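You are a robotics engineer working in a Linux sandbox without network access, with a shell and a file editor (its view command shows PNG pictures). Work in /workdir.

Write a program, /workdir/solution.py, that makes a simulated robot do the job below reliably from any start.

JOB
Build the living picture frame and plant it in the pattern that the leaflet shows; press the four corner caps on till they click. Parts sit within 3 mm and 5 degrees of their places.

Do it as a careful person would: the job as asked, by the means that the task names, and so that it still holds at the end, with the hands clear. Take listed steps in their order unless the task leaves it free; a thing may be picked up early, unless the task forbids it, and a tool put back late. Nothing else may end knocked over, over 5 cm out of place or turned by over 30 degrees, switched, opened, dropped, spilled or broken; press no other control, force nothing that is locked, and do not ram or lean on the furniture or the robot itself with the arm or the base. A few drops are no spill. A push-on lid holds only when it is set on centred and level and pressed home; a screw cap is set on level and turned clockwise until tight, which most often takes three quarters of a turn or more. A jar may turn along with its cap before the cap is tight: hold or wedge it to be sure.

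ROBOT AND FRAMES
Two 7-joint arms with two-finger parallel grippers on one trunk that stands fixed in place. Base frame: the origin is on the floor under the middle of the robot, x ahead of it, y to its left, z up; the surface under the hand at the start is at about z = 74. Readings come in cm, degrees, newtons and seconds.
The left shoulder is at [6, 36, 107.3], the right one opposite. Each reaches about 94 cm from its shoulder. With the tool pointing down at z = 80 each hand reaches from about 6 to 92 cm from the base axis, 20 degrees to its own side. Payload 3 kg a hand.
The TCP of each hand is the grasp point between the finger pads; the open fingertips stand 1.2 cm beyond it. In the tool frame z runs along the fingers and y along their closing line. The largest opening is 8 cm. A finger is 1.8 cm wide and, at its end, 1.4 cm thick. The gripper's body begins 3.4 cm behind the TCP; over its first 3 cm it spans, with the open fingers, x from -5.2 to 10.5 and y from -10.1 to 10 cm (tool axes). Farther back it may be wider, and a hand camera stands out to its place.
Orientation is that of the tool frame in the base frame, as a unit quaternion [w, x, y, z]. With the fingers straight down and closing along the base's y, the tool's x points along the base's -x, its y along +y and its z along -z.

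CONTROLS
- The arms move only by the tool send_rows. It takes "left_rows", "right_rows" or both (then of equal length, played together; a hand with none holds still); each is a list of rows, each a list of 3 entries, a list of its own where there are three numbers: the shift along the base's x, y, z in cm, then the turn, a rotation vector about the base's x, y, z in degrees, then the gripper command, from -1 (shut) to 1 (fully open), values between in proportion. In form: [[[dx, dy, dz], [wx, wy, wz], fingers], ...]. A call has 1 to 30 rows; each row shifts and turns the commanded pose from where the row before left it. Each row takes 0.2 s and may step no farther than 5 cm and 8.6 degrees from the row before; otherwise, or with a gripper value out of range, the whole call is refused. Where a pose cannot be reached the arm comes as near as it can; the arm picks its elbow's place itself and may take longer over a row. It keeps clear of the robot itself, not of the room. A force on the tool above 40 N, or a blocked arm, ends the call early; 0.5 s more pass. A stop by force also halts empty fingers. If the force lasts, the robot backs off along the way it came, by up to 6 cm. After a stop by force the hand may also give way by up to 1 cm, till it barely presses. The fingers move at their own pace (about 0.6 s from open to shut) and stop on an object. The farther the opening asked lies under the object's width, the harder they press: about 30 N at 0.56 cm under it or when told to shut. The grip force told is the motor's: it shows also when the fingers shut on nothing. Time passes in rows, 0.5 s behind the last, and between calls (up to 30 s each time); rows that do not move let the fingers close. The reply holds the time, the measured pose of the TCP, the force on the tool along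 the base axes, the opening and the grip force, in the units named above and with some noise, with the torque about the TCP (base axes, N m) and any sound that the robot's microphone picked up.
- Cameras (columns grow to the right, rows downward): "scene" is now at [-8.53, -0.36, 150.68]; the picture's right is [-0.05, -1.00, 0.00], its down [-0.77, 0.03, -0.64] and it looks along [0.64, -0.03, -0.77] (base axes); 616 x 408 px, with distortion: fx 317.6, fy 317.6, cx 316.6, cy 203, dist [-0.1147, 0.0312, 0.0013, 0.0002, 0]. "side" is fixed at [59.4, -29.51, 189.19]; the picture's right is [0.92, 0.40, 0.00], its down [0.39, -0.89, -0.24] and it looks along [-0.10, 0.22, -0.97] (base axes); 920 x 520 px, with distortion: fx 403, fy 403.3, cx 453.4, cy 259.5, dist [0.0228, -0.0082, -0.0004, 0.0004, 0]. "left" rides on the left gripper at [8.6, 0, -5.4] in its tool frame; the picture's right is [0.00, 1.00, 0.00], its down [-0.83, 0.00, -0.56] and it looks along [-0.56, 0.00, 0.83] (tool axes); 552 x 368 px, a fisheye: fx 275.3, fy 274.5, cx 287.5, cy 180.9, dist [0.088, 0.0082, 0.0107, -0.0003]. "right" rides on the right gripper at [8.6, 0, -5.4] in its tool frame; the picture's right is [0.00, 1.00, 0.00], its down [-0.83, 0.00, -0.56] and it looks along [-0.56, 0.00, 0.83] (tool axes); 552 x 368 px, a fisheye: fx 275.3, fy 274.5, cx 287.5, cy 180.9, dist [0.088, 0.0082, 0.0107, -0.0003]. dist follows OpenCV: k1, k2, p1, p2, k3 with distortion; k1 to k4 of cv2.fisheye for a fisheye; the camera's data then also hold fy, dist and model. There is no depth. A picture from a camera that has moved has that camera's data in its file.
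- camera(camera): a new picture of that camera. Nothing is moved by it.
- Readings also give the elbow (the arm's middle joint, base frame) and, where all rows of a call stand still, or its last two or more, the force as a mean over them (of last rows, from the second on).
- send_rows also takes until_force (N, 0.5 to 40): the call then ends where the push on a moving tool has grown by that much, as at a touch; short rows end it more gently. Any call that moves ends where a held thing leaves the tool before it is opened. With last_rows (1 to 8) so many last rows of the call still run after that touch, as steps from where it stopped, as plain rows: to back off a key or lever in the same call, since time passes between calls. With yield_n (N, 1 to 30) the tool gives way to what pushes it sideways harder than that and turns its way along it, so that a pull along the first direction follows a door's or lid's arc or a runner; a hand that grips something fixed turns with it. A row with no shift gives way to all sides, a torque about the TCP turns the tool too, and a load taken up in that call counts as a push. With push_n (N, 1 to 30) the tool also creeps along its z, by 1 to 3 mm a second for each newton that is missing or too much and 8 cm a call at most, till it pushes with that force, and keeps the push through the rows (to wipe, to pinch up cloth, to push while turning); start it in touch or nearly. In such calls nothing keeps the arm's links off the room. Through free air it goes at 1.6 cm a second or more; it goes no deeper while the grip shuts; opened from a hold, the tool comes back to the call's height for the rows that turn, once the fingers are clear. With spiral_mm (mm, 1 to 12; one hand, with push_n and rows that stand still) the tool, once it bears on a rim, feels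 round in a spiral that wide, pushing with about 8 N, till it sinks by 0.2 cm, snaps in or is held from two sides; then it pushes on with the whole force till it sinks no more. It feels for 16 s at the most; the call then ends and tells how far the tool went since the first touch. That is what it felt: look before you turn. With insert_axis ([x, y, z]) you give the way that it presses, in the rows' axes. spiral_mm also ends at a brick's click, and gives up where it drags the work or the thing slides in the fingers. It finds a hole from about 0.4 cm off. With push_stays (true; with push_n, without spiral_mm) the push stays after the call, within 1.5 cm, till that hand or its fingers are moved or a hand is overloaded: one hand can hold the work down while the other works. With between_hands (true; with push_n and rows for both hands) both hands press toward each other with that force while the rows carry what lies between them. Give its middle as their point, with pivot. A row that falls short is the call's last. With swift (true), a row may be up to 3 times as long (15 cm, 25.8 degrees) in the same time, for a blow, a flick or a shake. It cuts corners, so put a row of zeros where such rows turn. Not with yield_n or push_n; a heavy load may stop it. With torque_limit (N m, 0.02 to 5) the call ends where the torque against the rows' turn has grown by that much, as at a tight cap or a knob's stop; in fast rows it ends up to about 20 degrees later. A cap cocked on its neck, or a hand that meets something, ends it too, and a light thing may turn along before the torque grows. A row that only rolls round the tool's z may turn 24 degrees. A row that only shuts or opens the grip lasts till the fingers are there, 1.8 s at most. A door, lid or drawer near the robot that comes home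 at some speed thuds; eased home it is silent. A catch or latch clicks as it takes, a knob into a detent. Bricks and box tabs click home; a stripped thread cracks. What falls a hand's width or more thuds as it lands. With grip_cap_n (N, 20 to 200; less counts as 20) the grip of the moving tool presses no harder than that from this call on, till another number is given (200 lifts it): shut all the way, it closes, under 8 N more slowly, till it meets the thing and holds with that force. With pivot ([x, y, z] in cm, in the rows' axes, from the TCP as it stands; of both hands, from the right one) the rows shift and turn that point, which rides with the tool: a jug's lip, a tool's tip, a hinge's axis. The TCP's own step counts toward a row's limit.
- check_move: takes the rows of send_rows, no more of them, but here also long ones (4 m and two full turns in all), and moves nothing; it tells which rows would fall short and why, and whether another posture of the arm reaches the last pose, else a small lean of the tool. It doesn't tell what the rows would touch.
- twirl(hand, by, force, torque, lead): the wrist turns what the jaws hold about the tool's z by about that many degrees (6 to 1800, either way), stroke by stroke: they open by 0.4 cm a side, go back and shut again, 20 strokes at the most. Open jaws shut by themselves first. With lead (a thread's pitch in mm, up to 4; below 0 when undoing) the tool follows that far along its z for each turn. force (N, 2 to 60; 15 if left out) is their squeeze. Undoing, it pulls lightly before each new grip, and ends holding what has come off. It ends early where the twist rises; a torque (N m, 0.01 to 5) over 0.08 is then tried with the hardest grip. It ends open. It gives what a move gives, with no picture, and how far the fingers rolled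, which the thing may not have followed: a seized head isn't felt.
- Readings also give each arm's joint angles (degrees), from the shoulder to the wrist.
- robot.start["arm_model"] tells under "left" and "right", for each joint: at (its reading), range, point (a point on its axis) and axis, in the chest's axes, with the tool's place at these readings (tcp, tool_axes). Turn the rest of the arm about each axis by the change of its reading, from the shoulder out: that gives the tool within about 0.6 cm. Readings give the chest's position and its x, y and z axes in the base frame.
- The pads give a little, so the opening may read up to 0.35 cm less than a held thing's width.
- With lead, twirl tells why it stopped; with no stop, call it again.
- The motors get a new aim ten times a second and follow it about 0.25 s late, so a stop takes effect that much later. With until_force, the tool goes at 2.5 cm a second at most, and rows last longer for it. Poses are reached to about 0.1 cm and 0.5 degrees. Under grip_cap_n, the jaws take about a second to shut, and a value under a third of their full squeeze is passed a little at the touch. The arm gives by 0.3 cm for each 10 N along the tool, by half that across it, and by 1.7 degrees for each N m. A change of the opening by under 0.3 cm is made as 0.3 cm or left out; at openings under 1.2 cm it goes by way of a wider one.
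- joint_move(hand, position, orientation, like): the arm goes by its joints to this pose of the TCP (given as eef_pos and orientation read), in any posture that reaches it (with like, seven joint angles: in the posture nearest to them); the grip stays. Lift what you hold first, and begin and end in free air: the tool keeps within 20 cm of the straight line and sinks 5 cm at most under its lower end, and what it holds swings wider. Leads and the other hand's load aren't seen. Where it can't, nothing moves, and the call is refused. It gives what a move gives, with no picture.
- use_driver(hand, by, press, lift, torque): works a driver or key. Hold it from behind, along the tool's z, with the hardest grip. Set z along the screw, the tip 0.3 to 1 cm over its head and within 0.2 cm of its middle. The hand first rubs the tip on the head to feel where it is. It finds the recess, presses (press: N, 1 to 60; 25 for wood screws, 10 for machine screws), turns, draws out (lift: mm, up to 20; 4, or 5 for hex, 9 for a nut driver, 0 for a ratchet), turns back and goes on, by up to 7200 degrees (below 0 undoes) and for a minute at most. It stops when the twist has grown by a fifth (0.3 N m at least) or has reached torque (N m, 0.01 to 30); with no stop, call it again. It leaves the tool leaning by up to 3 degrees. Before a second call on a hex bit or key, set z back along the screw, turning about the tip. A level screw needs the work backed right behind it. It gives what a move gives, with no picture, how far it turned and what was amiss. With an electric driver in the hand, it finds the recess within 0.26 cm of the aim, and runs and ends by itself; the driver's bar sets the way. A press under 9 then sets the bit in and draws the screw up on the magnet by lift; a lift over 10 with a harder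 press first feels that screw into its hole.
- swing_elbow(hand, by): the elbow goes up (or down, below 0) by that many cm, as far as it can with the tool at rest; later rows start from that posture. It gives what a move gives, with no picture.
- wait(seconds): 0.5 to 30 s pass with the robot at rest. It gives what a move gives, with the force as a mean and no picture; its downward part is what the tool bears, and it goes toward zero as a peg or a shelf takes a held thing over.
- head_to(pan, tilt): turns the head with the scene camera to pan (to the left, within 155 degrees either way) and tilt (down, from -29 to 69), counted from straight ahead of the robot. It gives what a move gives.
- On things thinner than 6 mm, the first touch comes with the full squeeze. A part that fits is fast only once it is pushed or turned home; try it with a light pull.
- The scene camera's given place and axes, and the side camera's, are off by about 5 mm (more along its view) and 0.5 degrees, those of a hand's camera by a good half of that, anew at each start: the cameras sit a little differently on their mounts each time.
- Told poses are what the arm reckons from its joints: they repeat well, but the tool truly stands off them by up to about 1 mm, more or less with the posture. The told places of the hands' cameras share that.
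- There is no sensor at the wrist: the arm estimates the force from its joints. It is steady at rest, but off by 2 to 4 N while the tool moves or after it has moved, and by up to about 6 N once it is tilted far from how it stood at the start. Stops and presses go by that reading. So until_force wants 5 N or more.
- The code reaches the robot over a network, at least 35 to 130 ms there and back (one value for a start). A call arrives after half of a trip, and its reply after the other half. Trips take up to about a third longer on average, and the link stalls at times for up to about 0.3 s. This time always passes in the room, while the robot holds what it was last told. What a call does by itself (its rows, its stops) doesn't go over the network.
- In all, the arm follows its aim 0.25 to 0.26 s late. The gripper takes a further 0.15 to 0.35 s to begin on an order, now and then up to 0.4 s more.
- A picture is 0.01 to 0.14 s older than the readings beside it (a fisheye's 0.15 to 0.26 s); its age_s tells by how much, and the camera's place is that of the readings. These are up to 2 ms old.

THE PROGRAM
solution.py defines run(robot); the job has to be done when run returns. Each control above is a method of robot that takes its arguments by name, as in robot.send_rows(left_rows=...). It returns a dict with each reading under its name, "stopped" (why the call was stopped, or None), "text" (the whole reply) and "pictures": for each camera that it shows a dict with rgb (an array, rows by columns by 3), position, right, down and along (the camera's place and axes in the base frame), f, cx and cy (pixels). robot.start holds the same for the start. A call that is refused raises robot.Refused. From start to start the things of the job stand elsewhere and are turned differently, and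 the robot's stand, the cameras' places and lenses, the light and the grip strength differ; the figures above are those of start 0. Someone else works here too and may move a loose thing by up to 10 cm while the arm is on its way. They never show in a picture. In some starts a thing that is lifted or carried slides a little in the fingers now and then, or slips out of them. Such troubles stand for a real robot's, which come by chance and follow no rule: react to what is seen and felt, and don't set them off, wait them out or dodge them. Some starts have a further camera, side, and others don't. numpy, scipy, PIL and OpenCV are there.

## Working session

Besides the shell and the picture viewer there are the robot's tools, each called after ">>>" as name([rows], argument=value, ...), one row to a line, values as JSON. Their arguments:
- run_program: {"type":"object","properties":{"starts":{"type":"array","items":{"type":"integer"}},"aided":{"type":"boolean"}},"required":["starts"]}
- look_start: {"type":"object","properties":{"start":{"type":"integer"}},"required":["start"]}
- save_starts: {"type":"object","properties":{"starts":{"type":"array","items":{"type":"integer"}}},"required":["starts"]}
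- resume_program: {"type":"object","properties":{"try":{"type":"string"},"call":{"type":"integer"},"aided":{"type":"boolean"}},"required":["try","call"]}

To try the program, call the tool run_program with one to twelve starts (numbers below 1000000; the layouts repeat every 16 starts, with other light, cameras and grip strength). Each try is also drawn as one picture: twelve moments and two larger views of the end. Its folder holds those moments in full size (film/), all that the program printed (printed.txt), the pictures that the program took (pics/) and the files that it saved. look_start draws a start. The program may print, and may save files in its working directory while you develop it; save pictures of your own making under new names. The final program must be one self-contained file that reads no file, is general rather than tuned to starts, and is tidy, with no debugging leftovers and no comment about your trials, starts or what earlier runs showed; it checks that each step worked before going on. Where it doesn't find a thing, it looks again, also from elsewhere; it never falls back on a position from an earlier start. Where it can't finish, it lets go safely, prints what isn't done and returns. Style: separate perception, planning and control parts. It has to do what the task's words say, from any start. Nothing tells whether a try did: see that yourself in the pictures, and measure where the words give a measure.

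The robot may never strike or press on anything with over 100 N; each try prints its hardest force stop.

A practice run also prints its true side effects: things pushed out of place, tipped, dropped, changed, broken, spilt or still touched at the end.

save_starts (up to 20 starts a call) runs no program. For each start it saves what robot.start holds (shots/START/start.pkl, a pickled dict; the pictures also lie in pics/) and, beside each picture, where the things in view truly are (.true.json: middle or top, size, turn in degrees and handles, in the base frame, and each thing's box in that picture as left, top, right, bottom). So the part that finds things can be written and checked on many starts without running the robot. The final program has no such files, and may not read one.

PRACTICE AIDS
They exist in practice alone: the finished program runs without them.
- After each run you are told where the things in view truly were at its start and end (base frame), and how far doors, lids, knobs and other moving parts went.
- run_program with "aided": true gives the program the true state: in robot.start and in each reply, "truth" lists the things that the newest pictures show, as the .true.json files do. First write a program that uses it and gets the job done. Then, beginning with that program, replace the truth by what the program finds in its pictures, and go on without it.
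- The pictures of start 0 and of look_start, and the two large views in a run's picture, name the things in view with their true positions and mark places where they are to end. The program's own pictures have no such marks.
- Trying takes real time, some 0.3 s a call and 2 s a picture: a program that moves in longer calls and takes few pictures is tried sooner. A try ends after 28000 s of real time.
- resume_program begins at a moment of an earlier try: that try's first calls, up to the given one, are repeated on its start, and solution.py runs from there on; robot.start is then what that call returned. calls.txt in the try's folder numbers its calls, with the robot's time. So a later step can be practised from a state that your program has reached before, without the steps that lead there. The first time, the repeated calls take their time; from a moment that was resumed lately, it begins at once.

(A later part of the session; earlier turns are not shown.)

```bash
cd /workdir && ls -la . src dev runs && wc -l src/* dev/*.py
```

```text
.:
total 44
drwxr-xr-x  9 agent agent 4096 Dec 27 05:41 .
drwxr-xr-x 22 root  root  4096 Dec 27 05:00 ..
drwx------  3 agent agent 4096 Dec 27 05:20 .config
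drwxr-xr-x  2 agent agent 4096 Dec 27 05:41 dev
drwxr-xr-x  2 agent agent 4096 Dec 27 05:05 pics
drwxr-xr-x 17 agent agent 4096 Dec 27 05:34 runs
drwxr-xr-x 18 agent agent 4096 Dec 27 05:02 shots
-rw-r--r--  1 agent agent 3702 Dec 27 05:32 solution.py
drwxr-xr-x  2 agent agent 4096 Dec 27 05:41 src
drwxr-xr-x  3 agent agent 4096 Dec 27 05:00 start0

dev:
total 100
drwxr-xr-x 2 agent agent 4096 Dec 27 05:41 .
drwxr-xr-x 9 agent agent 4096 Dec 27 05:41 ..
-rw-r--r-- 1 agent agent 1345 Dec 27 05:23 ba2.pkl
-rw-r--r-- 1 agent agent 3373 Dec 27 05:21 ba_cam.pkl
-rw-r--r-- 1 agent agent 3373 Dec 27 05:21 ba_tool.pkl
-rw-r--r-- 1 agent agent  312 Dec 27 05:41 build.py
-rw-r--r-- 1 agent agent 6030 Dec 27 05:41 cal.pkl
-rw-r--r-- 1 agent agent  857 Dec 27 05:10 chk1.py
-rw-r--r-- 1 agent agent  817 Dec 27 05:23 chk2.py
-rw-r--r-- 1 agent agent 1242 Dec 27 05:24 chk3.py
-rw-r--r-- 1 agent agent 1437 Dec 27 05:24 chk4.py
-rw-r--r-- 1 agent agent 1028 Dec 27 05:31 chk5.py
-rw-r--r-- 1 agent agent  790 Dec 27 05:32 chk6.py
-rw-r--r-- 1 agent agent 1347 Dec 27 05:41 env.py
-rw-r--r-- 1 agent agent  999 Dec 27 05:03 ex1.py
-rw-r--r-- 1 agent agent 1800 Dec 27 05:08 ex2.py
-rw-r--r-- 1 agent agent 1125 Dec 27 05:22 ex3.py
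-rw-r--r-- 1 agent agent 2381 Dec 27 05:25 ex4.py
-rw-r--r-- 1 agent agent 1188 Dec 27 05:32 ex5.py
-rw-r--r-- 1 agent agent 2514 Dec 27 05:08 exlib.py
-rw-r--r-- 1 agent agent 5523 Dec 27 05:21 meas.py
-rw-r--r-- 1 agent agent  873 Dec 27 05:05 mont.py
-rw-r--r-- 1 agent agent  617 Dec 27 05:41 t1.py

runs:
total 68
drwxr-xr-x 17 agent agent 4096 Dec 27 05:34 .
drwxr-xr-x  9 agent agent 4096 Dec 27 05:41 ..
drwxr-xr-x  3 agent agent 4096 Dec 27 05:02 002_start1
drwxr-xr-x  4 agent agent 4096 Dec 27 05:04 003_start0
drwxr-xr-x  4 agent agent 4096 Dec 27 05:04 004_start0
drwxr-xr-x  4 agent agent 4096 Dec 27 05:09 005_start0
drwxr-xr-x  4 agent agent 4096 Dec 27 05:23 006_start0
drwxr-xr-x  4 agent agent 4096 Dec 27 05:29 007_start0
drwxr-xr-x  4 agent agent 4096 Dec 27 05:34 008_start17
drwxr-xr-x  4 agent agent 4096 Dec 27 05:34 008_start18
drwxr-xr-x  4 agent agent 4096 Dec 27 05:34 008_start19
drwxr-xr-x  4 agent agent 4096 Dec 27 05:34 008_start20
drwxr-xr-x  4 agent agent 4096 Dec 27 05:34 008_start21
drwxr-xr-x  4 agent agent 4096 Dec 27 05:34 008_start25
drwxr-xr-x  4 agent agent 4096 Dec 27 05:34 008_start27
drwxr-xr-x  4 agent agent 4096 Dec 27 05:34 008_start30
drwxr-xr-x  4 agent agent 4096 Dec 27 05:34 008_start31

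src:
total 40
drwxr-xr-x 2 agent agent 4096 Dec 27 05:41 .
drwxr-xr-x 9 agent agent 4096 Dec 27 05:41 ..
-rw-r--r-- 1 agent agent 5622 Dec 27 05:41 10_geometry.py
-rw-r--r-- 1 agent agent 7526 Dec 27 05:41 20_kit.py
-rw-r--r-- 1 agent agent 4344 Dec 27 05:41 30_views.py
-rw-r--r-- 1 agent agent 7250 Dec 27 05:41 35_fit.py
  150 src/10_geometry.py
  165 src/20_kit.py
   97 src/30_views.py
  126 src/35_fit.py
    5 dev/build.py
   16 dev/chk1.py
   15 dev/chk2.py
   19 dev/chk3.py
   18 dev/chk4.py
   14 dev/chk5.py
   16 dev/chk6.py
   22 dev/env.py
   24 dev/ex1.py
   39 dev/ex2.py
   17 dev/ex3.py
   35 dev/ex4.py
   19 dev/ex5.py
   41 dev/exlib.py
   85 dev/meas.py
   14 dev/mont.py
   11 dev/t1.py
  948 total
```

```bash
cd /workdir && cat src/*.py
```

```text
"""Builds the living picture frame and plants it in the pattern of the leaflet.

The file has five parts: geometry, the kit's models, perception, planning and
control; the job itself comes last. Lengths are in cm, angles in degrees, and a
pose is a 4 x 4 matrix in the robot's base frame unless it says otherwise.
"""
import itertools
from dataclasses import dataclass, field
from functools import cached_property

import cv2
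import numpy as np
from scipy.optimize import linear_sum_assignment
from scipy.spatial.transform import Rotation

# ======================================================================
# Geometry
# ======================================================================

X, Y, Z = np.eye(3)


def unit(vectors):
    return vectors / np.maximum(np.linalg.norm(vectors, axis=-1, keepdims=True), 1e-9)


def make_pose(axes=np.eye(3), place=(0.0, 0.0, 0.0)):
    pose = np.eye(4)
    pose[:3, :3], pose[:3, 3] = axes, place
    return pose


def shift(*place):
    return make_pose(place=np.ravel(place))


def turn(axis, degrees):
    return make_pose(Rotation.from_rotvec(unit(np.asarray(axis, float)) * degrees, degrees=True).as_matrix())


def small_motion(step):
    """The pose for three shifts followed by a rotation vector."""
    return make_pose(Rotation.from_rotvec(step[3:], degrees=True).as_matrix(), step[:3])


def rotation_vector(pose):
    return Rotation.from_matrix(pose[..., :3, :3]).as_rotvec(degrees=True)


def inverse(pose):
    return np.linalg.inv(pose)


def carry(pose, points):
    return points @ pose[:3, :3].T + pose[:3, 3]


def angle_between(a, b):
    return np.degrees(np.arccos(np.clip(np.sum(unit(a) * unit(b), axis=-1), -1.0, 1.0)))


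def swing(source, target):
    """The least turn that takes one direction into another."""
    axis = np.cross(source, target)
    return turn(axis if np.linalg.norm(axis) > 1e-6 else X, angle_between(source, target))


def turned_in_place(pose, rotation):
    return make_pose(rotation[:3, :3] @ pose[:3, :3], pose[:3, 3])


def distance(a, b):
    return float(np.linalg.norm(a[:3, 3] - b[:3, 3]))


class Boxes:
    """A set of oriented boxes, the stand-in for anything solid."""

    def __init__(self, poses=(), halves=()):
        self.poses = np.reshape(np.asarray(poses, float), (-1, 4, 4))
        self.halves = np.reshape(np.asarray(halves, float), (-1, 3))

    @classmethod
    def spanning(cls, *spans):
        """Boxes along the axes, each given as (x0, x1, y0, y1, z0, z1)."""
        spans = np.reshape(spans, (-1, 3, 2))
        return cls([shift(span.mean(1)) for span in spans], np.abs(np.diff(spans)) / 2)

    @classmethod
    def union(cls, sets):
        return sum(sets, cls())

    def __add__(self, other):
        return Boxes(np.concatenate([self.poses, other.poses]), np.concatenate([self.halves, other.halves]))

    def moved(self, pose):
        return Boxes(pose @ self.poses, self.halves)

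    def grown(self, margin):
        return Boxes(self.poses, np.maximum(self.halves + margin, 0.01))

    def near(self, point, radius):
        keep = np.linalg.norm(np.maximum(np.abs(self.local(point[None])[:, 0]) - self.halves, 0), axis=1) < radius
        return Boxes(self.poses[keep], self.halves[keep])

    def local(self, points):
        """The points in every box's own frame: boxes x points x 3."""
        return (points[None] - self.poses[:, None, :3, 3]) @ self.poses[:, :3, :3]

    def corners(self):
        signs = np.array(list(itertools.product((-1, 1), repeat=3)))
        return (signs * self.halves[:, None]) @ self.poses[:, :3, :3].transpose(0, 2, 1) + self.poses[:, None, :3, 3]

    def contain(self, points):
        inside = np.zeros(len(points), bool)
        for pose, half in zip(self.poses, self.halves):
            inside |= (np.abs((points - pose[:3, 3]) @ pose[:3, :3]) < half).all(1)
        return inside

    def hide(self, eye, points):
        """For each point, whether a box lies between it and the eye."""
        start = self.local(eye[None])
        ray = self.local(points) - start
        ray[np.abs(ray) < 1e-9] = 1e-9
        middle, spread = -start / ray, self.halves[:, None] / np.abs(ray)
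        enter, leave = (middle - spread).max(2), (middle + spread).min(2)
        return ((enter < leave) & (enter < 1) & (leave > 0)).any(0)

    def clearance(self, others, poses, enough=2.0):
        """The gap to the other boxes for each pose of these (below 0: they overlap)."""
        result = np.full(len(poses), enough)
        for own, half in zip(self.poses, self.halves):
            placed = poses @ own
            offsets = others.local(placed[:, :3, 3])
            apart = np.linalg.norm(np.maximum(np.abs(offsets) - others.halves[:, None], 0), axis=2)
            box, row = np.nonzero(apart < np.linalg.norm(half) + enough)
            axes = others.poses[box, :3, :3].transpose(0, 2, 1) @ placed[row, :3, :3]
            np.minimum.at(result, row, separation(others.halves[box], half, axes, offsets[box, row]))
        return result


def separation(half_a, half_b, axes, offset):
    """The widest gap along any separating axis; box b has these axes and this offset in box a's frame."""
    own = np.broadcast_to(np.eye(3), axes.shape)
    theirs = axes.transpose(0, 2, 1)
    crossed = np.cross(own[:, :, None], theirs[:, None]).reshape(-1, 9, 3)
    tests = unit(np.concatenate([own, theirs, crossed], axis=1))
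    gaps = np.abs(tests @ offset[:, :, None])[..., 0] - (np.abs(tests) @ half_a[:, :, None])[..., 0]
    gaps -= np.abs(tests @ axes) @ half_b
    return np.where(np.linalg.norm(tests, axis=2) > 0.5, gaps, -np.inf).max(1)
# ======================================================================
# The kit, the workplace and the hand
# ======================================================================

PIN_X, PIN_Y, PIN_HEIGHT = 6.4, 12.2, 4.95
BOARD_THICKNESS, GROOVE_DEPTH, FRAME_HEIGHT, CELL_PITCH = 1.2, 0.4, 4.0, 5.8
MAT_THICKNESS = 0.9
LEAFLET_SIZE = (42.0, 29.7)


def outline_edges(rings, spacing):
    """Samples the edges of the solid that these closed rings span.

    Each row holds a point, the edge's direction and the normals of the two faces that meet there.
    """
    rings = np.asarray(rings, float)
    ahead = np.roll(rings, -1, axis=1)
    axis = unit(np.cross(rings[0], ahead[0]).sum(0))
    if axis @ (rings[-1] - rings[0]).mean(0) < 0:
        return outline_edges(rings[::-1], spacing)
    walls = unit(np.cross(ahead[:-1] - rings[:-1] + ahead[1:] - rings[1:], rings[1:] - rings[:-1]))
    lid = np.broadcast_to(axis, walls[:1].shape)
    faces = np.concatenate([-lid, walls, lid])
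    edges = [(rings, ahead, faces[:-1], faces[1:]), (rings[:-1], rings[1:], walls, np.roll(walls, 1, axis=1))]
    rows = []
    for group in edges:
        for start, end, first, second in zip(*(part.reshape(-1, 3) for part in group)):
            count = max(1, round(np.linalg.norm(end - start) / spacing))
            rows += [(start + (end - start) * (i + 0.5) / count, unit(end - start), first, second)
                     for i in range(count)]
    return np.array(rows)


def marking_edges(ring, normal, spacing):
    """Samples a closed line that lies in a face, such as the rim of a hole."""
    rows = []
    for start, end in zip(ring, np.roll(ring, -1, axis=0)):
        count = max(1, round(np.linalg.norm(end - start) / spacing))
        rows += [(start + (end - start) * (i + 0.5) / count, unit(end - start), normal, normal) for i in range(count)]
    return np.array(rows)


def circle(radius, x, y, z, count=16):
    angles = np.arange(count) * 2 * np.pi / count
    return np.stack([x + radius * np.cos(angles), y + radius * np.sin(angles), np.full(count, z)], axis=1)


def rectangle(half_x, half_y, z):
    return np.array([(-half_x, -half_y, z), (half_x, -half_y, z), (half_x, half_y, z), (-half_x, half_y, z)])


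def rounded_square(half, radius, z):
    angles = np.radians([quarter * 90 + step * 30 for quarter in range(4) for step in range(4)])
    centres = np.repeat([(1, 1), (-1, 1), (-1, -1), (1, -1)], 4, axis=0) * (half - radius)
    return np.c_[centres + radius * np.c_[np.cos(angles), np.sin(angles)], np.full(16, z)]


def slat_edges(half_profile, thickness, holes=()):
    """A slat along x, from the half of its side view at positive x, listed from the bottom up."""
    profile = list(half_profile) + [(-x, z) for x, z in reversed(half_profile)]
    rings = [[(x, y, z) for x, z in profile] for y in (-thickness / 2, thickness / 2)]
    rims = [marking_edges(circle(0.39, side * x, 0, z, 12), Z * facing, 1.0)
            for x, z, facing in holes for side in (-1, 1)]
    return np.concatenate([outline_edges(rings, 0.45), *rims])


@dataclass(eq=False)
class Kind:
    """A sort of part. Its frame has x along its length and z up, as it sits in the finished picture."""
    name: str
    material: str
    count: int
    edges: np.ndarray
    body: Boxes
    symmetry: int = 2
    rounding: float = 0.0
    crown: Boxes = field(default_factory=Boxes)

    @cached_property
    def solid(self):
        return self.body + self.crown

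    @cached_property
    def half(self):
        return np.abs(self.edges[:, 0]).max((0,))

    @cached_property
    def core(self):
        """Boxes that lie inside the body and may hide its edges."""
        return self.body.grown(-0.13) if self.is_slat else Boxes()

    @property
    def is_slat(self):
        return self.symmetry == 2

    @cached_property
    def twins(self):
        """The turns that leave the part looking the same."""
        return np.array([turn(Z, 360 * k / self.symmetry) for k in range(self.symmetry)])


def notch(middle):
    return [(middle + 0.65, 1.9), (middle + 0.45, 1.7), (middle + 0.45, 0.2),
            (middle - 0.45, 0.2), (middle - 0.45, 1.7), (middle - 0.65, 1.9)]


LONG_SIDE = Kind(
    "long side", "red", 2,
    slat_edges([(13.2, -2), (13.2, 0), (11.2, 0), (11.2, 2)], 2.0, [(PIN_Y, 0, 1), (PIN_Y, -2, -1)]),
    Boxes.spanning((-13.2, 13.2, -1, 1, -2, 0), (-11.2, 11.2, -1, 1, -2, 2)), rounding=0.1)
SHORT_SIDE = Kind(
    "short side", "red", 2,
    slat_edges([(5.4, -2), (5.4, 0), (7.4, 0), (7.4, 2)], 2.0, [(PIN_X, 2, 1), (PIN_X, 0, -1)]),
    Boxes.spanning((-7.4, 7.4, -1, 1, 0, 2), (-5.4, 5.4, -1, 1, -2, 2)), rounding=0.1)
LONG_DIVIDER = Kind(
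    "long divider", "pale", 1,
    slat_edges([(11.05, -1.9), (11.15, -1.8), (11.15, 1.65), (10.9, 1.9), *notch(CELL_PITCH), *notch(0)[:3]], 0.8),
    Boxes.spanning((-11.15, 11.15, -0.4, 0.4, -1.9, 0.2),
                   *[(side * a, side * b, -0.4, 0.4, -1.9, 1.9) for a, b in ((0.45, 5.35), (6.25, 11.15))
                     for side in (-1, 1)]))
SHORT_DIVIDER = Kind(
    "short divider", "pale", 3,
    slat_edges([(0.45, 0), (0.45, -1.5), (0.65, -1.7), (5.15, -1.7), (5.3, -1.55), (5.3, 1.45), (5.05, 1.7)], 0.8),
    Boxes.spanning((-5.3, 5.3, -0.4, 0.4, 0, 1.7), *[(side * 0.45, side * 5.3, -0.4, 0.4, -1.7, 1.7) for side in (-1, 1)]))
CAP = Kind(
    "cap", "brass", 4,
    outline_edges([circle(0.85, 0, 0, z, 24) for z in (-0.65, 0.65)], 0.25),
    Boxes([turn(Z, angle) for angle in (0, 60, 120)], [(0.85, 0.42, 0.65)] * 3), symmetry=24)
PLUG = Kind(
    "plug", "soil", 8,
    outline_edges([rounded_square(*ring) for ring in ((1.95, 0.5, -1.5), (2.25, 0.6, 1.2), (2.12, 0.55, 1.5))], 0.3),
    Boxes.spanning((-2.22, 2.22, -1.85, 1.85, -1.45, 1.5), (-1.85, 1.85, -2.22, 2.22, -1.45, 1.5)), symmetry=4,
    crown=Boxes([shift(0, 0, 3.35) @ turn(Z, angle) for angle in (0, 60, 120)], [(1.7, 0.95, 1.1)] * 3)
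    + Boxes.spanning((-0.5, 0.5, -0.5, 0.5, 1.5, 2.5)))
KINDS = (LONG_SIDE, SHORT_SIDE, CAP, LONG_DIVIDER, SHORT_DIVIDER, PLUG)

# The board's frame lies in the middle of its top, with x towards the leaflet and y to the left.
PINS = [(x * PIN_X, y * PIN_Y) for x in (1, -1) for y in (1, -1)]
BOARD = Kind(
    "base board", "pale", 1,
    np.concatenate([outline_edges([rectangle(7.4, 13.2, z) for z in (-BOARD_THICKNESS, 0)], 0.5),
                    marking_edges(rectangle(0.45, 11.2, 0), Z, 0.7)]),
    Boxes.spanning((-7.4, 7.4, -13.2, 13.2, -BOARD_THICKNESS, 0)),
    crown=Boxes.spanning(*[(x - 0.3, x + 0.3, y - 0.3, y + 0.3, 0, PIN_HEIGHT) for x, y in PINS]))

# The hand in the tool's frame.
FINGERTIP = 1.2
CAMERA_MOUNT = make_pose(np.array([(0, 1, 0), (-0.8274, 0, -0.5616), (-0.5616, 0, 0.8274)]).T, (8.6, 0, -5.4))
POINTING_DOWN = turn(Y, 180)
PALM = Boxes.spanning((-2.3, 2.3, -10.2, 10.2, -7.0, -3.4), (-3.2, 3.2, -10.4, 10.4, -11.5, -6.5),
                      (-5.2, -2.0, -1.9, 1.9, -8.1, -4.2))
CAMERA_BODY = Boxes.spanning((7.3, 11.3, -1.7, 1.7, -8.4, -4.6), (3.0, 8.0, -1.0, 1.0, -10.0, -6.3))
WRIST = Boxes.spanning((-6.5, 6.5, -8.5, 8.5, -15.0, -10.5), (-5.5, 5.5, -5.5, 5.5, -29.0, -15.0))


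def fingers(opening):
    inner = opening / 2
    one = Boxes.spanning((-0.9, 0.9, inner, inner + 1.45, -0.8, FINGERTIP),
                         (-1.05, 1.05, inner + 1.0, inner + 2.65, -3.5, -2.3))
    one += Boxes([shift(0, inner + 1.65, -1.45) @ turn(X, 35)], [(1.0, 0.36, 1.1)])
    return one + one.moved(turn(Z, 180))


def hand_boxes(opening):
    return fingers(opening) + PALM + CAMERA_BODY + WRIST
# ======================================================================
# Perception: pictures
# ======================================================================


class Eye:
    """What is known of one camera: how it really sits on its mount, and how it renders colours."""

    def __init__(self):
        self.correction = np.eye(4)
        self.mat_tint = None
        self.wood_tint = None


class View:
    """One picture. For a hand's camera it also keeps the tool's pose and the fingers' opening."""

    def __init__(self, picture, eye, tool_place=None, opening=8.0):
        self.rgb = np.asarray(picture["rgb"])
        self.eye = eye
        self.focal = np.array([picture["f"], picture.get("fy", picture["f"])], float)
        self.centre = np.array([picture["cx"], picture["cy"]], float)
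        self.distortion = np.r_[picture.get("dist", ()), np.zeros(5)][:5]
        self.fisheye = picture.get("model") == "fisheye"
        axes = Rotation.from_matrix(np.array([picture[name] for name in ("right", "down", "along")]).T).as_matrix()
        self.told = make_pose(axes, picture["position"])
        self.tool, self.cover = None, Boxes()
        if tool_place is not None:
            self.tool = make_pose((self.told @ inverse(CAMERA_MOUNT))[:3, :3], tool_place)
            self.told = self.tool @ CAMERA_MOUNT
            self.cover = (fingers(opening).grown(0.15) + PALM.grown(0.3)).moved(self.tool)

    @property
    def pose(self):
        return self.told @ self.eye.correction

    def lens(self, points):
        """Pixels of points that are given in the camera's frame."""
        k = self.distortion
        if self.fisheye:
            radius = np.hypot(points[..., 0], points[..., 1]) + 1e-9
            angle = np.minimum(np.arctan2(radius, points[..., 2]), 1.6)
            square = angle * angle
            scale = angle * (1 + square * (k[0] + square * (k[1] + square * (k[2] + square * k[3])))) / radius
            return points[..., :2] * scale[..., None] * self.focal + self.centre
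        x, y = np.moveaxis(points[..., :2] / np.maximum(points[..., 2:], 1e-3), -1, 0)
        square = np.minimum(x * x + y * y, 2.0)
        scale = 1 + square * (k[0] + square * (k[1] + square * k[4]))
        bent = (x * scale + 2 * k[2] * x * y + k[3] * (square + 2 * x * x),
                y * scale + k[2] * (square + 2 * y * y) + 2 * k[3] * x * y)
        return np.stack(bent, axis=-1) * self.focal + self.centre

    def project(self, points):
        return self.lens(carry(inverse(self.pose), points))

    def frames(self, pixels, border=2):
        return ((pixels >= border) & (pixels <= np.array(self.rgb.shape[1::-1]) - 1 - border)).all(-1)

    def shows(self, points, blockers=Boxes()):
        return self.frames(self.project(points)) & ~(self.cover + blockers).hide(self.pose[:3, 3], points)

    def smooth(self, sigma):
        return cv2.GaussianBlur(self.rgb.astype(np.float32), (0, 0), sigma)

    @cached_property
    def sharp(self):
        return self.smooth(0.7)

    @cached_property
    def tint(self):
        return tint_of(self.smooth(0.9))

    @cached_property
    def grain(self):
        """How steep a change in brightness the picture's noise alone makes."""
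        return float(np.median(np.linalg.norm(np.diff(self.sharp[::4], axis=1), axis=2)))


def tint_of(rgb):
    """Log of red over green and of blue over green: a colour, whatever its brightness."""
    logs = np.log(rgb + 4.0)
    return np.stack([logs[..., 0] - logs[..., 1], logs[..., 2] - logs[..., 1]], axis=-1)


def sample(image, pixels):
    """The image's values at these pixels, of any shape."""
    flat = pixels.reshape(-1, 2).astype(np.float32)
    padded = np.zeros((-(-len(flat) // 1024) * 1024 or 1024, 2), np.float32)
    padded[:len(flat)] = np.clip(flat, -1e4, 1e4)
    values = cv2.remap(image, padded.reshape(-1, 1024, 2), None, cv2.INTER_LINEAR, borderMode=cv2.BORDER_REPLICATE)
    return values.reshape(len(padded), -1)[:len(flat)].reshape(pixels.shape[:-1] + image.shape[2:])


def plane_grid(pose, half_x, half_y, step):
    """Points of the pose's x-y plane; rows run along x and columns along y."""
    x, y = np.meshgrid(np.arange(-half_x, half_x + 1e-6, step), np.arange(-half_y, half_y + 1e-6, step), indexing="ij")
    return carry(pose, np.stack([x, y, np.zeros_like(x)], axis=-1))
# ======================================================================
# Perception: fitting a model to the edges in pictures
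# ======================================================================

EDGE_NOISE = 1.5                                             # pixels
POSTURE_NOISE = np.array([0.03, 0.03, 0.03, 0.06, 0.06, 0.06])   # of a camera's told pose
MOUNT_NOISE = np.array([0.3, 0.3, 0.7, 0.35, 0.35, 0.35])
SEARCH_STEP = 0.5                                            # pixels


class Trace:
    """The edges of a model that one view should show, and where that view has them."""

    def __init__(self, kind, pose, view, blockers):
        points, directions, first, second = kind.edges.transpose(1, 0, 2)
        eye = carry(inverse(pose), view.pose[:3, 3])
        rays = unit(points - eye)
        facing = np.stack([-(first * rays).sum(1), -(second * rays).sum(1)])
        outline = (facing.max(0) > 0) & (facing.min(0) <= 0)
        bend = (first * second).sum(1)
        marking = (bend > 0.999) & (facing.min(0) > 0.25)
        crease = (bend < 0.75) & (facing.min(0) > 0.12)
        across = unit(np.cross(directions, rays))
        across *= np.where((across * (first + second)).sum(1) < 0, -1, 1)[:, None]
        points = points + kind.rounding * (np.where(outline[:, None], across, unit(first + second))
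                                           - (first + second) / (1 + bend)[:, None]) * ~marking[:, None]
        keep = np.flatnonzero(outline | marking | crease)
        own = (kind.core + kind.crown.grown(0.15)).moved(pose)
        keep = keep[view.shows(carry(pose, points[keep]), blockers + own)]
        self.kind, self.view, self.points = kind, view, points[keep]
        self.outline, self.marking = outline[keep], marking[keep]
        self.pixels = view.project(carry(pose, self.points))
        along = unit(view.project(carry(pose, self.points + 0.01 * directions[keep])) - self.pixels)
        outward = view.project(carry(pose, self.points + 0.01 * across[keep])) - self.pixels
        self.normals = along[:, ::-1] * (1, -1)
        self.normals *= np.where((self.normals * outward).sum(1) < 0, -1, 1)[:, None]
        self.offsets = self.weights = np.zeros(len(keep))

    def profiles(self, image, offsets):
        along = self.normals[:, ::-1] * (1, -1)
        lines = self.pixels[:, None] + offsets[:, None] * self.normals[:, None]
        return sum(sample(image, lines + side * along[:, None]) for side in (-1.0, 0.0, 1.0)) / 3

    def take_peaks(self, strength, offsets, reach):
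        """Keeps the strongest peak of each line, nearer ones preferred."""
        inner = strength[:, 1:-1]
        peaks = (inner >= strength[:, :-2]) & (inner > strength[:, 2:])
        merit = peaks * inner * np.exp(-0.5 * (offsets[1:-1] / (0.7 * reach)) ** 2)
        rows, best = np.arange(len(merit)), merit.argmax(1) + 1
        left, top, right = (strength[rows, best + side] for side in (-1, 0, 1))
        between = np.clip(0.5 * (left - right) / np.minimum(left - 2 * top + right, -1e-9), -1, 1)
        self.offsets = offsets[best] + between * (offsets[1] - offsets[0])
        return np.where(merit.max(1) > 0, top, 0.0)

    def find_edges(self, reach):
        """Looks along each normal for a step in colour."""
        offsets = np.arange(-reach - 1.5, reach + 1.6, SEARCH_STEP)
        colours = self.profiles(self.view.sharp, offsets)
        steps = colours[:, 2:] - colours[:, :-2]
        grey = steps.mean(2, keepdims=True)
        strength = np.linalg.norm(grey + 2.0 * (steps - grey), axis=2)
        top = self.take_peaks(strength, offsets[1:-1], reach)
        floor = 1.5 * self.view.grain + 0.8
        self.weights = np.clip(top / floor - 1, 0, 1) * np.where(self.outline | self.marking, 1.0, 0.5)

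    def find_borders(self, reach):
        """Looks along each outline's normal for the place where the part's material ends."""
        offsets = np.arange(-reach - 4.0, reach + 4.1, 1.0)
        share = self.profiles(self.view.material(self.kind.material), offsets)
        kernel = np.array([[1, 1, 1, 0, -1, -1, -1]], np.float32) / 3
        strength = cv2.filter2D(share, -1, kernel)[:, 3:-3] if len(share) else share[:, 3:-3]
        self.weights = np.clip(2 * self.take_peaks(strength, offsets[3:-3], reach) - 0.4, 0, 1) * self.outline

    def linearise(self, pose, camera):
        """Misfits in pixels, and how they change with small motions of the model and of the camera."""
        relative = inverse(camera) @ pose
        points = carry(relative, self.points)
        pixels = self.view.lens(points + np.array([np.zeros(3), X, Y, Z])[:, None] * 1e-3)
        slope = ((pixels[1:] - pixels[0]) * self.normals).sum(2).T / 1e-3
        misfit = ((pixels[0] - self.pixels) * self.normals).sum(1) - self.offsets
        own = slope @ relative[:3, :3]
        return (misfit, np.c_[own, np.radians(np.cross(self.points, own))],
                -np.c_[slope, np.radians(np.cross(points, slope))])


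def fit_pose(kind, guess, views, spread, borders=(), edges=(3.0, 1.5), blockers=Boxes(), calibrate=False):
    """Refines a pose, first on the material's borders and then on edges, within the reaches given in pixels.

    The spread tells how far the guess may be off along and about the model's own axes. With calibrate,
    the mount of the views' camera is corrected as well.
    """
    count = 12 + 6 * len(views)
    eye = views[0].eye
    noise = np.r_[spread, MOUNT_NOISE if calibrate else np.full(6, 1e-4), np.tile(POSTURE_NOISE, len(views))]
    state = np.zeros(count)
    if calibrate:
        state[6:12] = np.r_[eye.correction[:3, 3], rotation_vector(eye.correction)]
    pose = guess
    for finder, reach in [(Trace.find_borders, r) for r in borders] + [(Trace.find_edges, r) for r in edges]:
        traces = [Trace(kind, pose, view, blockers) for view in views]
        for trace in traces:
            finder(trace, reach)
        for tolerance in (reach, 0.6 * reach, 0.4 * reach):
            normal, pull = np.diag(noise ** -2.0), -state / noise ** 2
            for index, trace in enumerate(traces):
                own = np.arange(6) + 12 + 6 * index
                misfit, by_model, by_camera = trace.linearise(pose, trace.view.pose @ small_motion(state[own]))
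                weights = trace.weights / (1 + (misfit / tolerance) ** 2) ** 2 / EDGE_NOISE ** 2
                rows, columns = np.c_[by_model, by_camera, by_camera], np.r_[:12, own]
                normal[np.ix_(columns, columns)] += rows.T @ (rows * weights[:, None])
                pull[columns] -= rows.T @ (weights * misfit)
            step = np.linalg.solve(normal, pull)
            state += step
            pose = pose @ small_motion(step[:6])
            if calibrate:
                eye.correction = small_motion(state[6:12])
    return pose


def edge_support(kind, pose, view, blockers=Boxes()):
    """The share of the model's visible outline and markings that the picture confirms, and their number."""
    trace = Trace(kind, pose, view, blockers)
    trace.find_edges(2.5)
    counted = trace.outline | trace.marking
    hits = trace.weights * np.exp(-0.5 * (trace.offsets / 1.2) ** 2)
    return float(hits[counted].sum() / max(counted.sum(), 1)), int(counted.sum())
```

```bash
cd /workdir && cat dev/env.py dev/build.py dev/t1.py dev/exlib.py dev/mont.py
```

```text
import os
os.environ['OMP_NUM_THREADS']='1'; os.environ['OPENBLAS_NUM_THREADS']='1'
import sys, glob, pickle, json, time
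sys.path.insert(0,'/workdir/dev')
for _f in sorted(glob.glob('/workdir/src/*.py')): exec(compile(open(_f).read(), _f, 'exec'), globals())
from mont import mont
np.set_printoptions(precision=2, suppress=True, linewidth=190)
def load_view(f, eyes):
    d = pickle.load(open(f,'rb')); h,p = list(d['pictures'].items())[0]
    if h=='scene': return View(p, eyes.setdefault(h,Eye()))
    return View(p, eyes.setdefault(h,Eye()), d['last'][h+'_eef_pos'], d['last'][h+'_grip_width'])
def truth(s): return json.load(open(f'/workdir/shots/{s%16}/pics/000_scene.true.json'))['things']
def true_board(s):
    c=[t for t in truth(s) if t['name']=='long divider'][0]['centre']; return shift(c[0]+15.5,c[1],76.1)
def draw(view, items, scale=2, blockers=None, gamma=0.75):
    im = cv2.resize((255*(view.rgb[:,:,::-1]/255.)**gamma).astype(np.uint8),None,fx=scale,fy=scale,interpolation=cv2.INTER_CUBIC)
    for kind,pose in items:
        t = Trace(kind,pose,view,blockers or Boxes())
        for p,o in zip(t.pixels,t.outline): cv2.circle(im,tuple(np.round((p+.5)*scale-.5).astype(int).tolist()),1,(255,0,255) if o else (255,255,0),-1)
    return im
def six(p): return np.r_[p[:3,3], rotation_vector(p)]
STARTS=[17,18,19,20,21,25,27,30,31]
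import glob, sys
def source(extra=()):
    return '\n\n'.join(open(f).read() for f in sorted(glob.glob('/workdir/src/*.py')) + list(extra))
if __name__ == '__main__':
    s = source(sys.argv[1:]); compile(s, 'solution.py', 'exec'); open('/workdir/solution.py', 'w').write(s); print(len(s.splitlines()), 'lines')
from env import *
out={}
for s in STARTS:
    eyes={}
    for h in 'RL':
        V=[load_view(f'runs/008_start{s}/cal{h}{i}.pkl',eyes) for i in range(4)]; t=time.time()
        b=fit_pose(BOARD,true_board(s),V,[.5,.5,.5,.05,.05,1],edges=(14,10,7,5,3,2,1.5,1.5),calibrate=True)
        print(s,h,six(inverse(true_board(s))@b),six(V[0].eye.correction),np.array([edge_support(BOARD,b,v)[0] for v in V]),'%.2f %.2f'%(time.time()-t,V[0].grain))
        out[s,h]=(b,V[0].eye.correction)
        if s==17 and h=='R': mont([draw(v,[(BOARD,b)],1.5) for v in V],'pics/a.png',2,1,True)
pickle.dump(out,open('dev/cal.pkl','wb'))
import numpy as np, pickle, time
from scipy.spatial.transform import Rotation as Rot
DOWN = np.diag([-1.0, 1.0, -1.0])
CAM_P = np.array([8.6, 0, -5.4])
CAM_R = np.array([[0, 1, 0], [-0.8274, 0, -0.5615], [-0.5615, 0, 0.8274]]).T
def rot(axis, deg):
    a = np.array(axis, float); return Rot.from_rotvec(a / np.linalg.norm(a) * np.radians(deg)).as_matrix()
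def q2R(q): return Rot.from_quat([q[1], q[2], q[3], q[0]]).as_matrix()
def R2q(R):
    q = Rot.from_matrix(R).as_quat(); return [q[3], q[0], q[1], q[2]]
def down(yaw=0, pitch=0): return rot([0,0,1], yaw) @ rot([0,1,0], pitch) @ DOWN
class X:
    def __init__(s, robot):
        s.r = robot; s.last = robot.start; s.grip = {h: min(1, s.last[h+'_grip_width']/4-1) for h in ('left','right')}; s.n = 0; s.verbose = False
    def pose(s, h): return np.array(s.last[h+'_eef_pos']), q2R(s.last[h+'_orientation'])
    def rows(s, h, rows, **kw):
        s.last = s.r.send_rows(**{h+'_rows': rows}, **kw); return s.last
    def move(s, h, p, R=None, step=4.0, turn=8.0, grip=None, **kw):
        p0, R0 = s.pose(h)
        if R is None: R = R0
        if grip is not None: s.grip[h] = grip
        d = np.array(p, float) - p0; w = np.degrees(Rot.from_matrix(R @ R0.T).as_rotvec())
        n = max(1, int(np.ceil(max(np.linalg.norm(d)/step, np.linalg.norm(w)/turn))))
        rows = [[(d/n).tolist(), (w/n).tolist(), s.grip[h]]]*n
        for i in range(0, n, 30):
            r = s.rows(h, rows[i:i+30], **kw)
            if r['stopped']: print('STOP', r['stopped']); break
        p1, R1 = s.pose(h)
        if s.verbose or np.linalg.norm(p1-p) > 0.3: print(h, 'moved', np.round(p,2), 'err', np.round(p1-p,3), np.round(np.degrees(Rot.from_matrix(R1@R.T).as_rotvec()),2), 'F', r[h+'_ft_force'], 'w', r[h+'_grip_width'], 'pics', list(r.get('pictures',{})), 't', r['time'])
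        return r
    def width(s, h, w, **kw):
        s.grip[h] = float(np.clip(w/4-1, -1, 1)); r = s.rows(h, [[[0,0,0],[0,0,0],s.grip[h]]], **kw)
        print(h, 'grip', w, r[h+'_grip_width'], r[h+'_grip_force']); return r
    def snap(s, cam, name=None):
        r = s.r.camera(camera=cam); r["last"] = {k: v for k, v in s.last.items() if k != "pictures"}
        pickle.dump(r, open('%s.pkl' % (name or 'snap%03d' % s.n), 'wb')); s.n += 1
        return r['pictures'][cam]
    def look(s, h, target, dist, yaw=0, pitch=0, name=None):
        R = down(yaw, pitch); along = R @ CAM_R[:, 2]
        p = np.array(target) - along*dist - R @ CAM_P
        s.move(h, p, R); return s.snap(h, name)
import sys, pickle, cv2, numpy as np
def load(f):
    if f.endswith('.pkl'):
        d = pickle.load(open(f,'rb')); p = list(d['pictures'].values())[0]; return p['rgb'][:,:,::-1].copy()
    return cv2.imread(f)
def mont(files, out, cols=2, scale=1.0, flip=True):
    ims = [load(f) if isinstance(f,str) else f for f in files]
    ims = [cv2.resize(im[::-1,::-1] if flip else im, None, fx=scale, fy=scale, interpolation=cv2.INTER_CUBIC) for im in ims]
    H = max(i.shape[0] for i in ims); W = max(i.shape[1] for i in ims)
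    ims = [cv2.copyMakeBorder(i,0,H-i.shape[0],0,W-i.shape[1],0) for i in ims]
    while len(ims) % cols: ims.append(np.zeros_like(ims[0]))
    cv2.imwrite(out, np.vstack([np.hstack(ims[i:i+cols]) for i in range(0,len(ims),cols)]))
if __name__ == '__main__':
    mont(sys.argv[5:], sys.argv[1], int(sys.argv[2]), float(sys.argv[3]), sys.argv[4]=='f')
```

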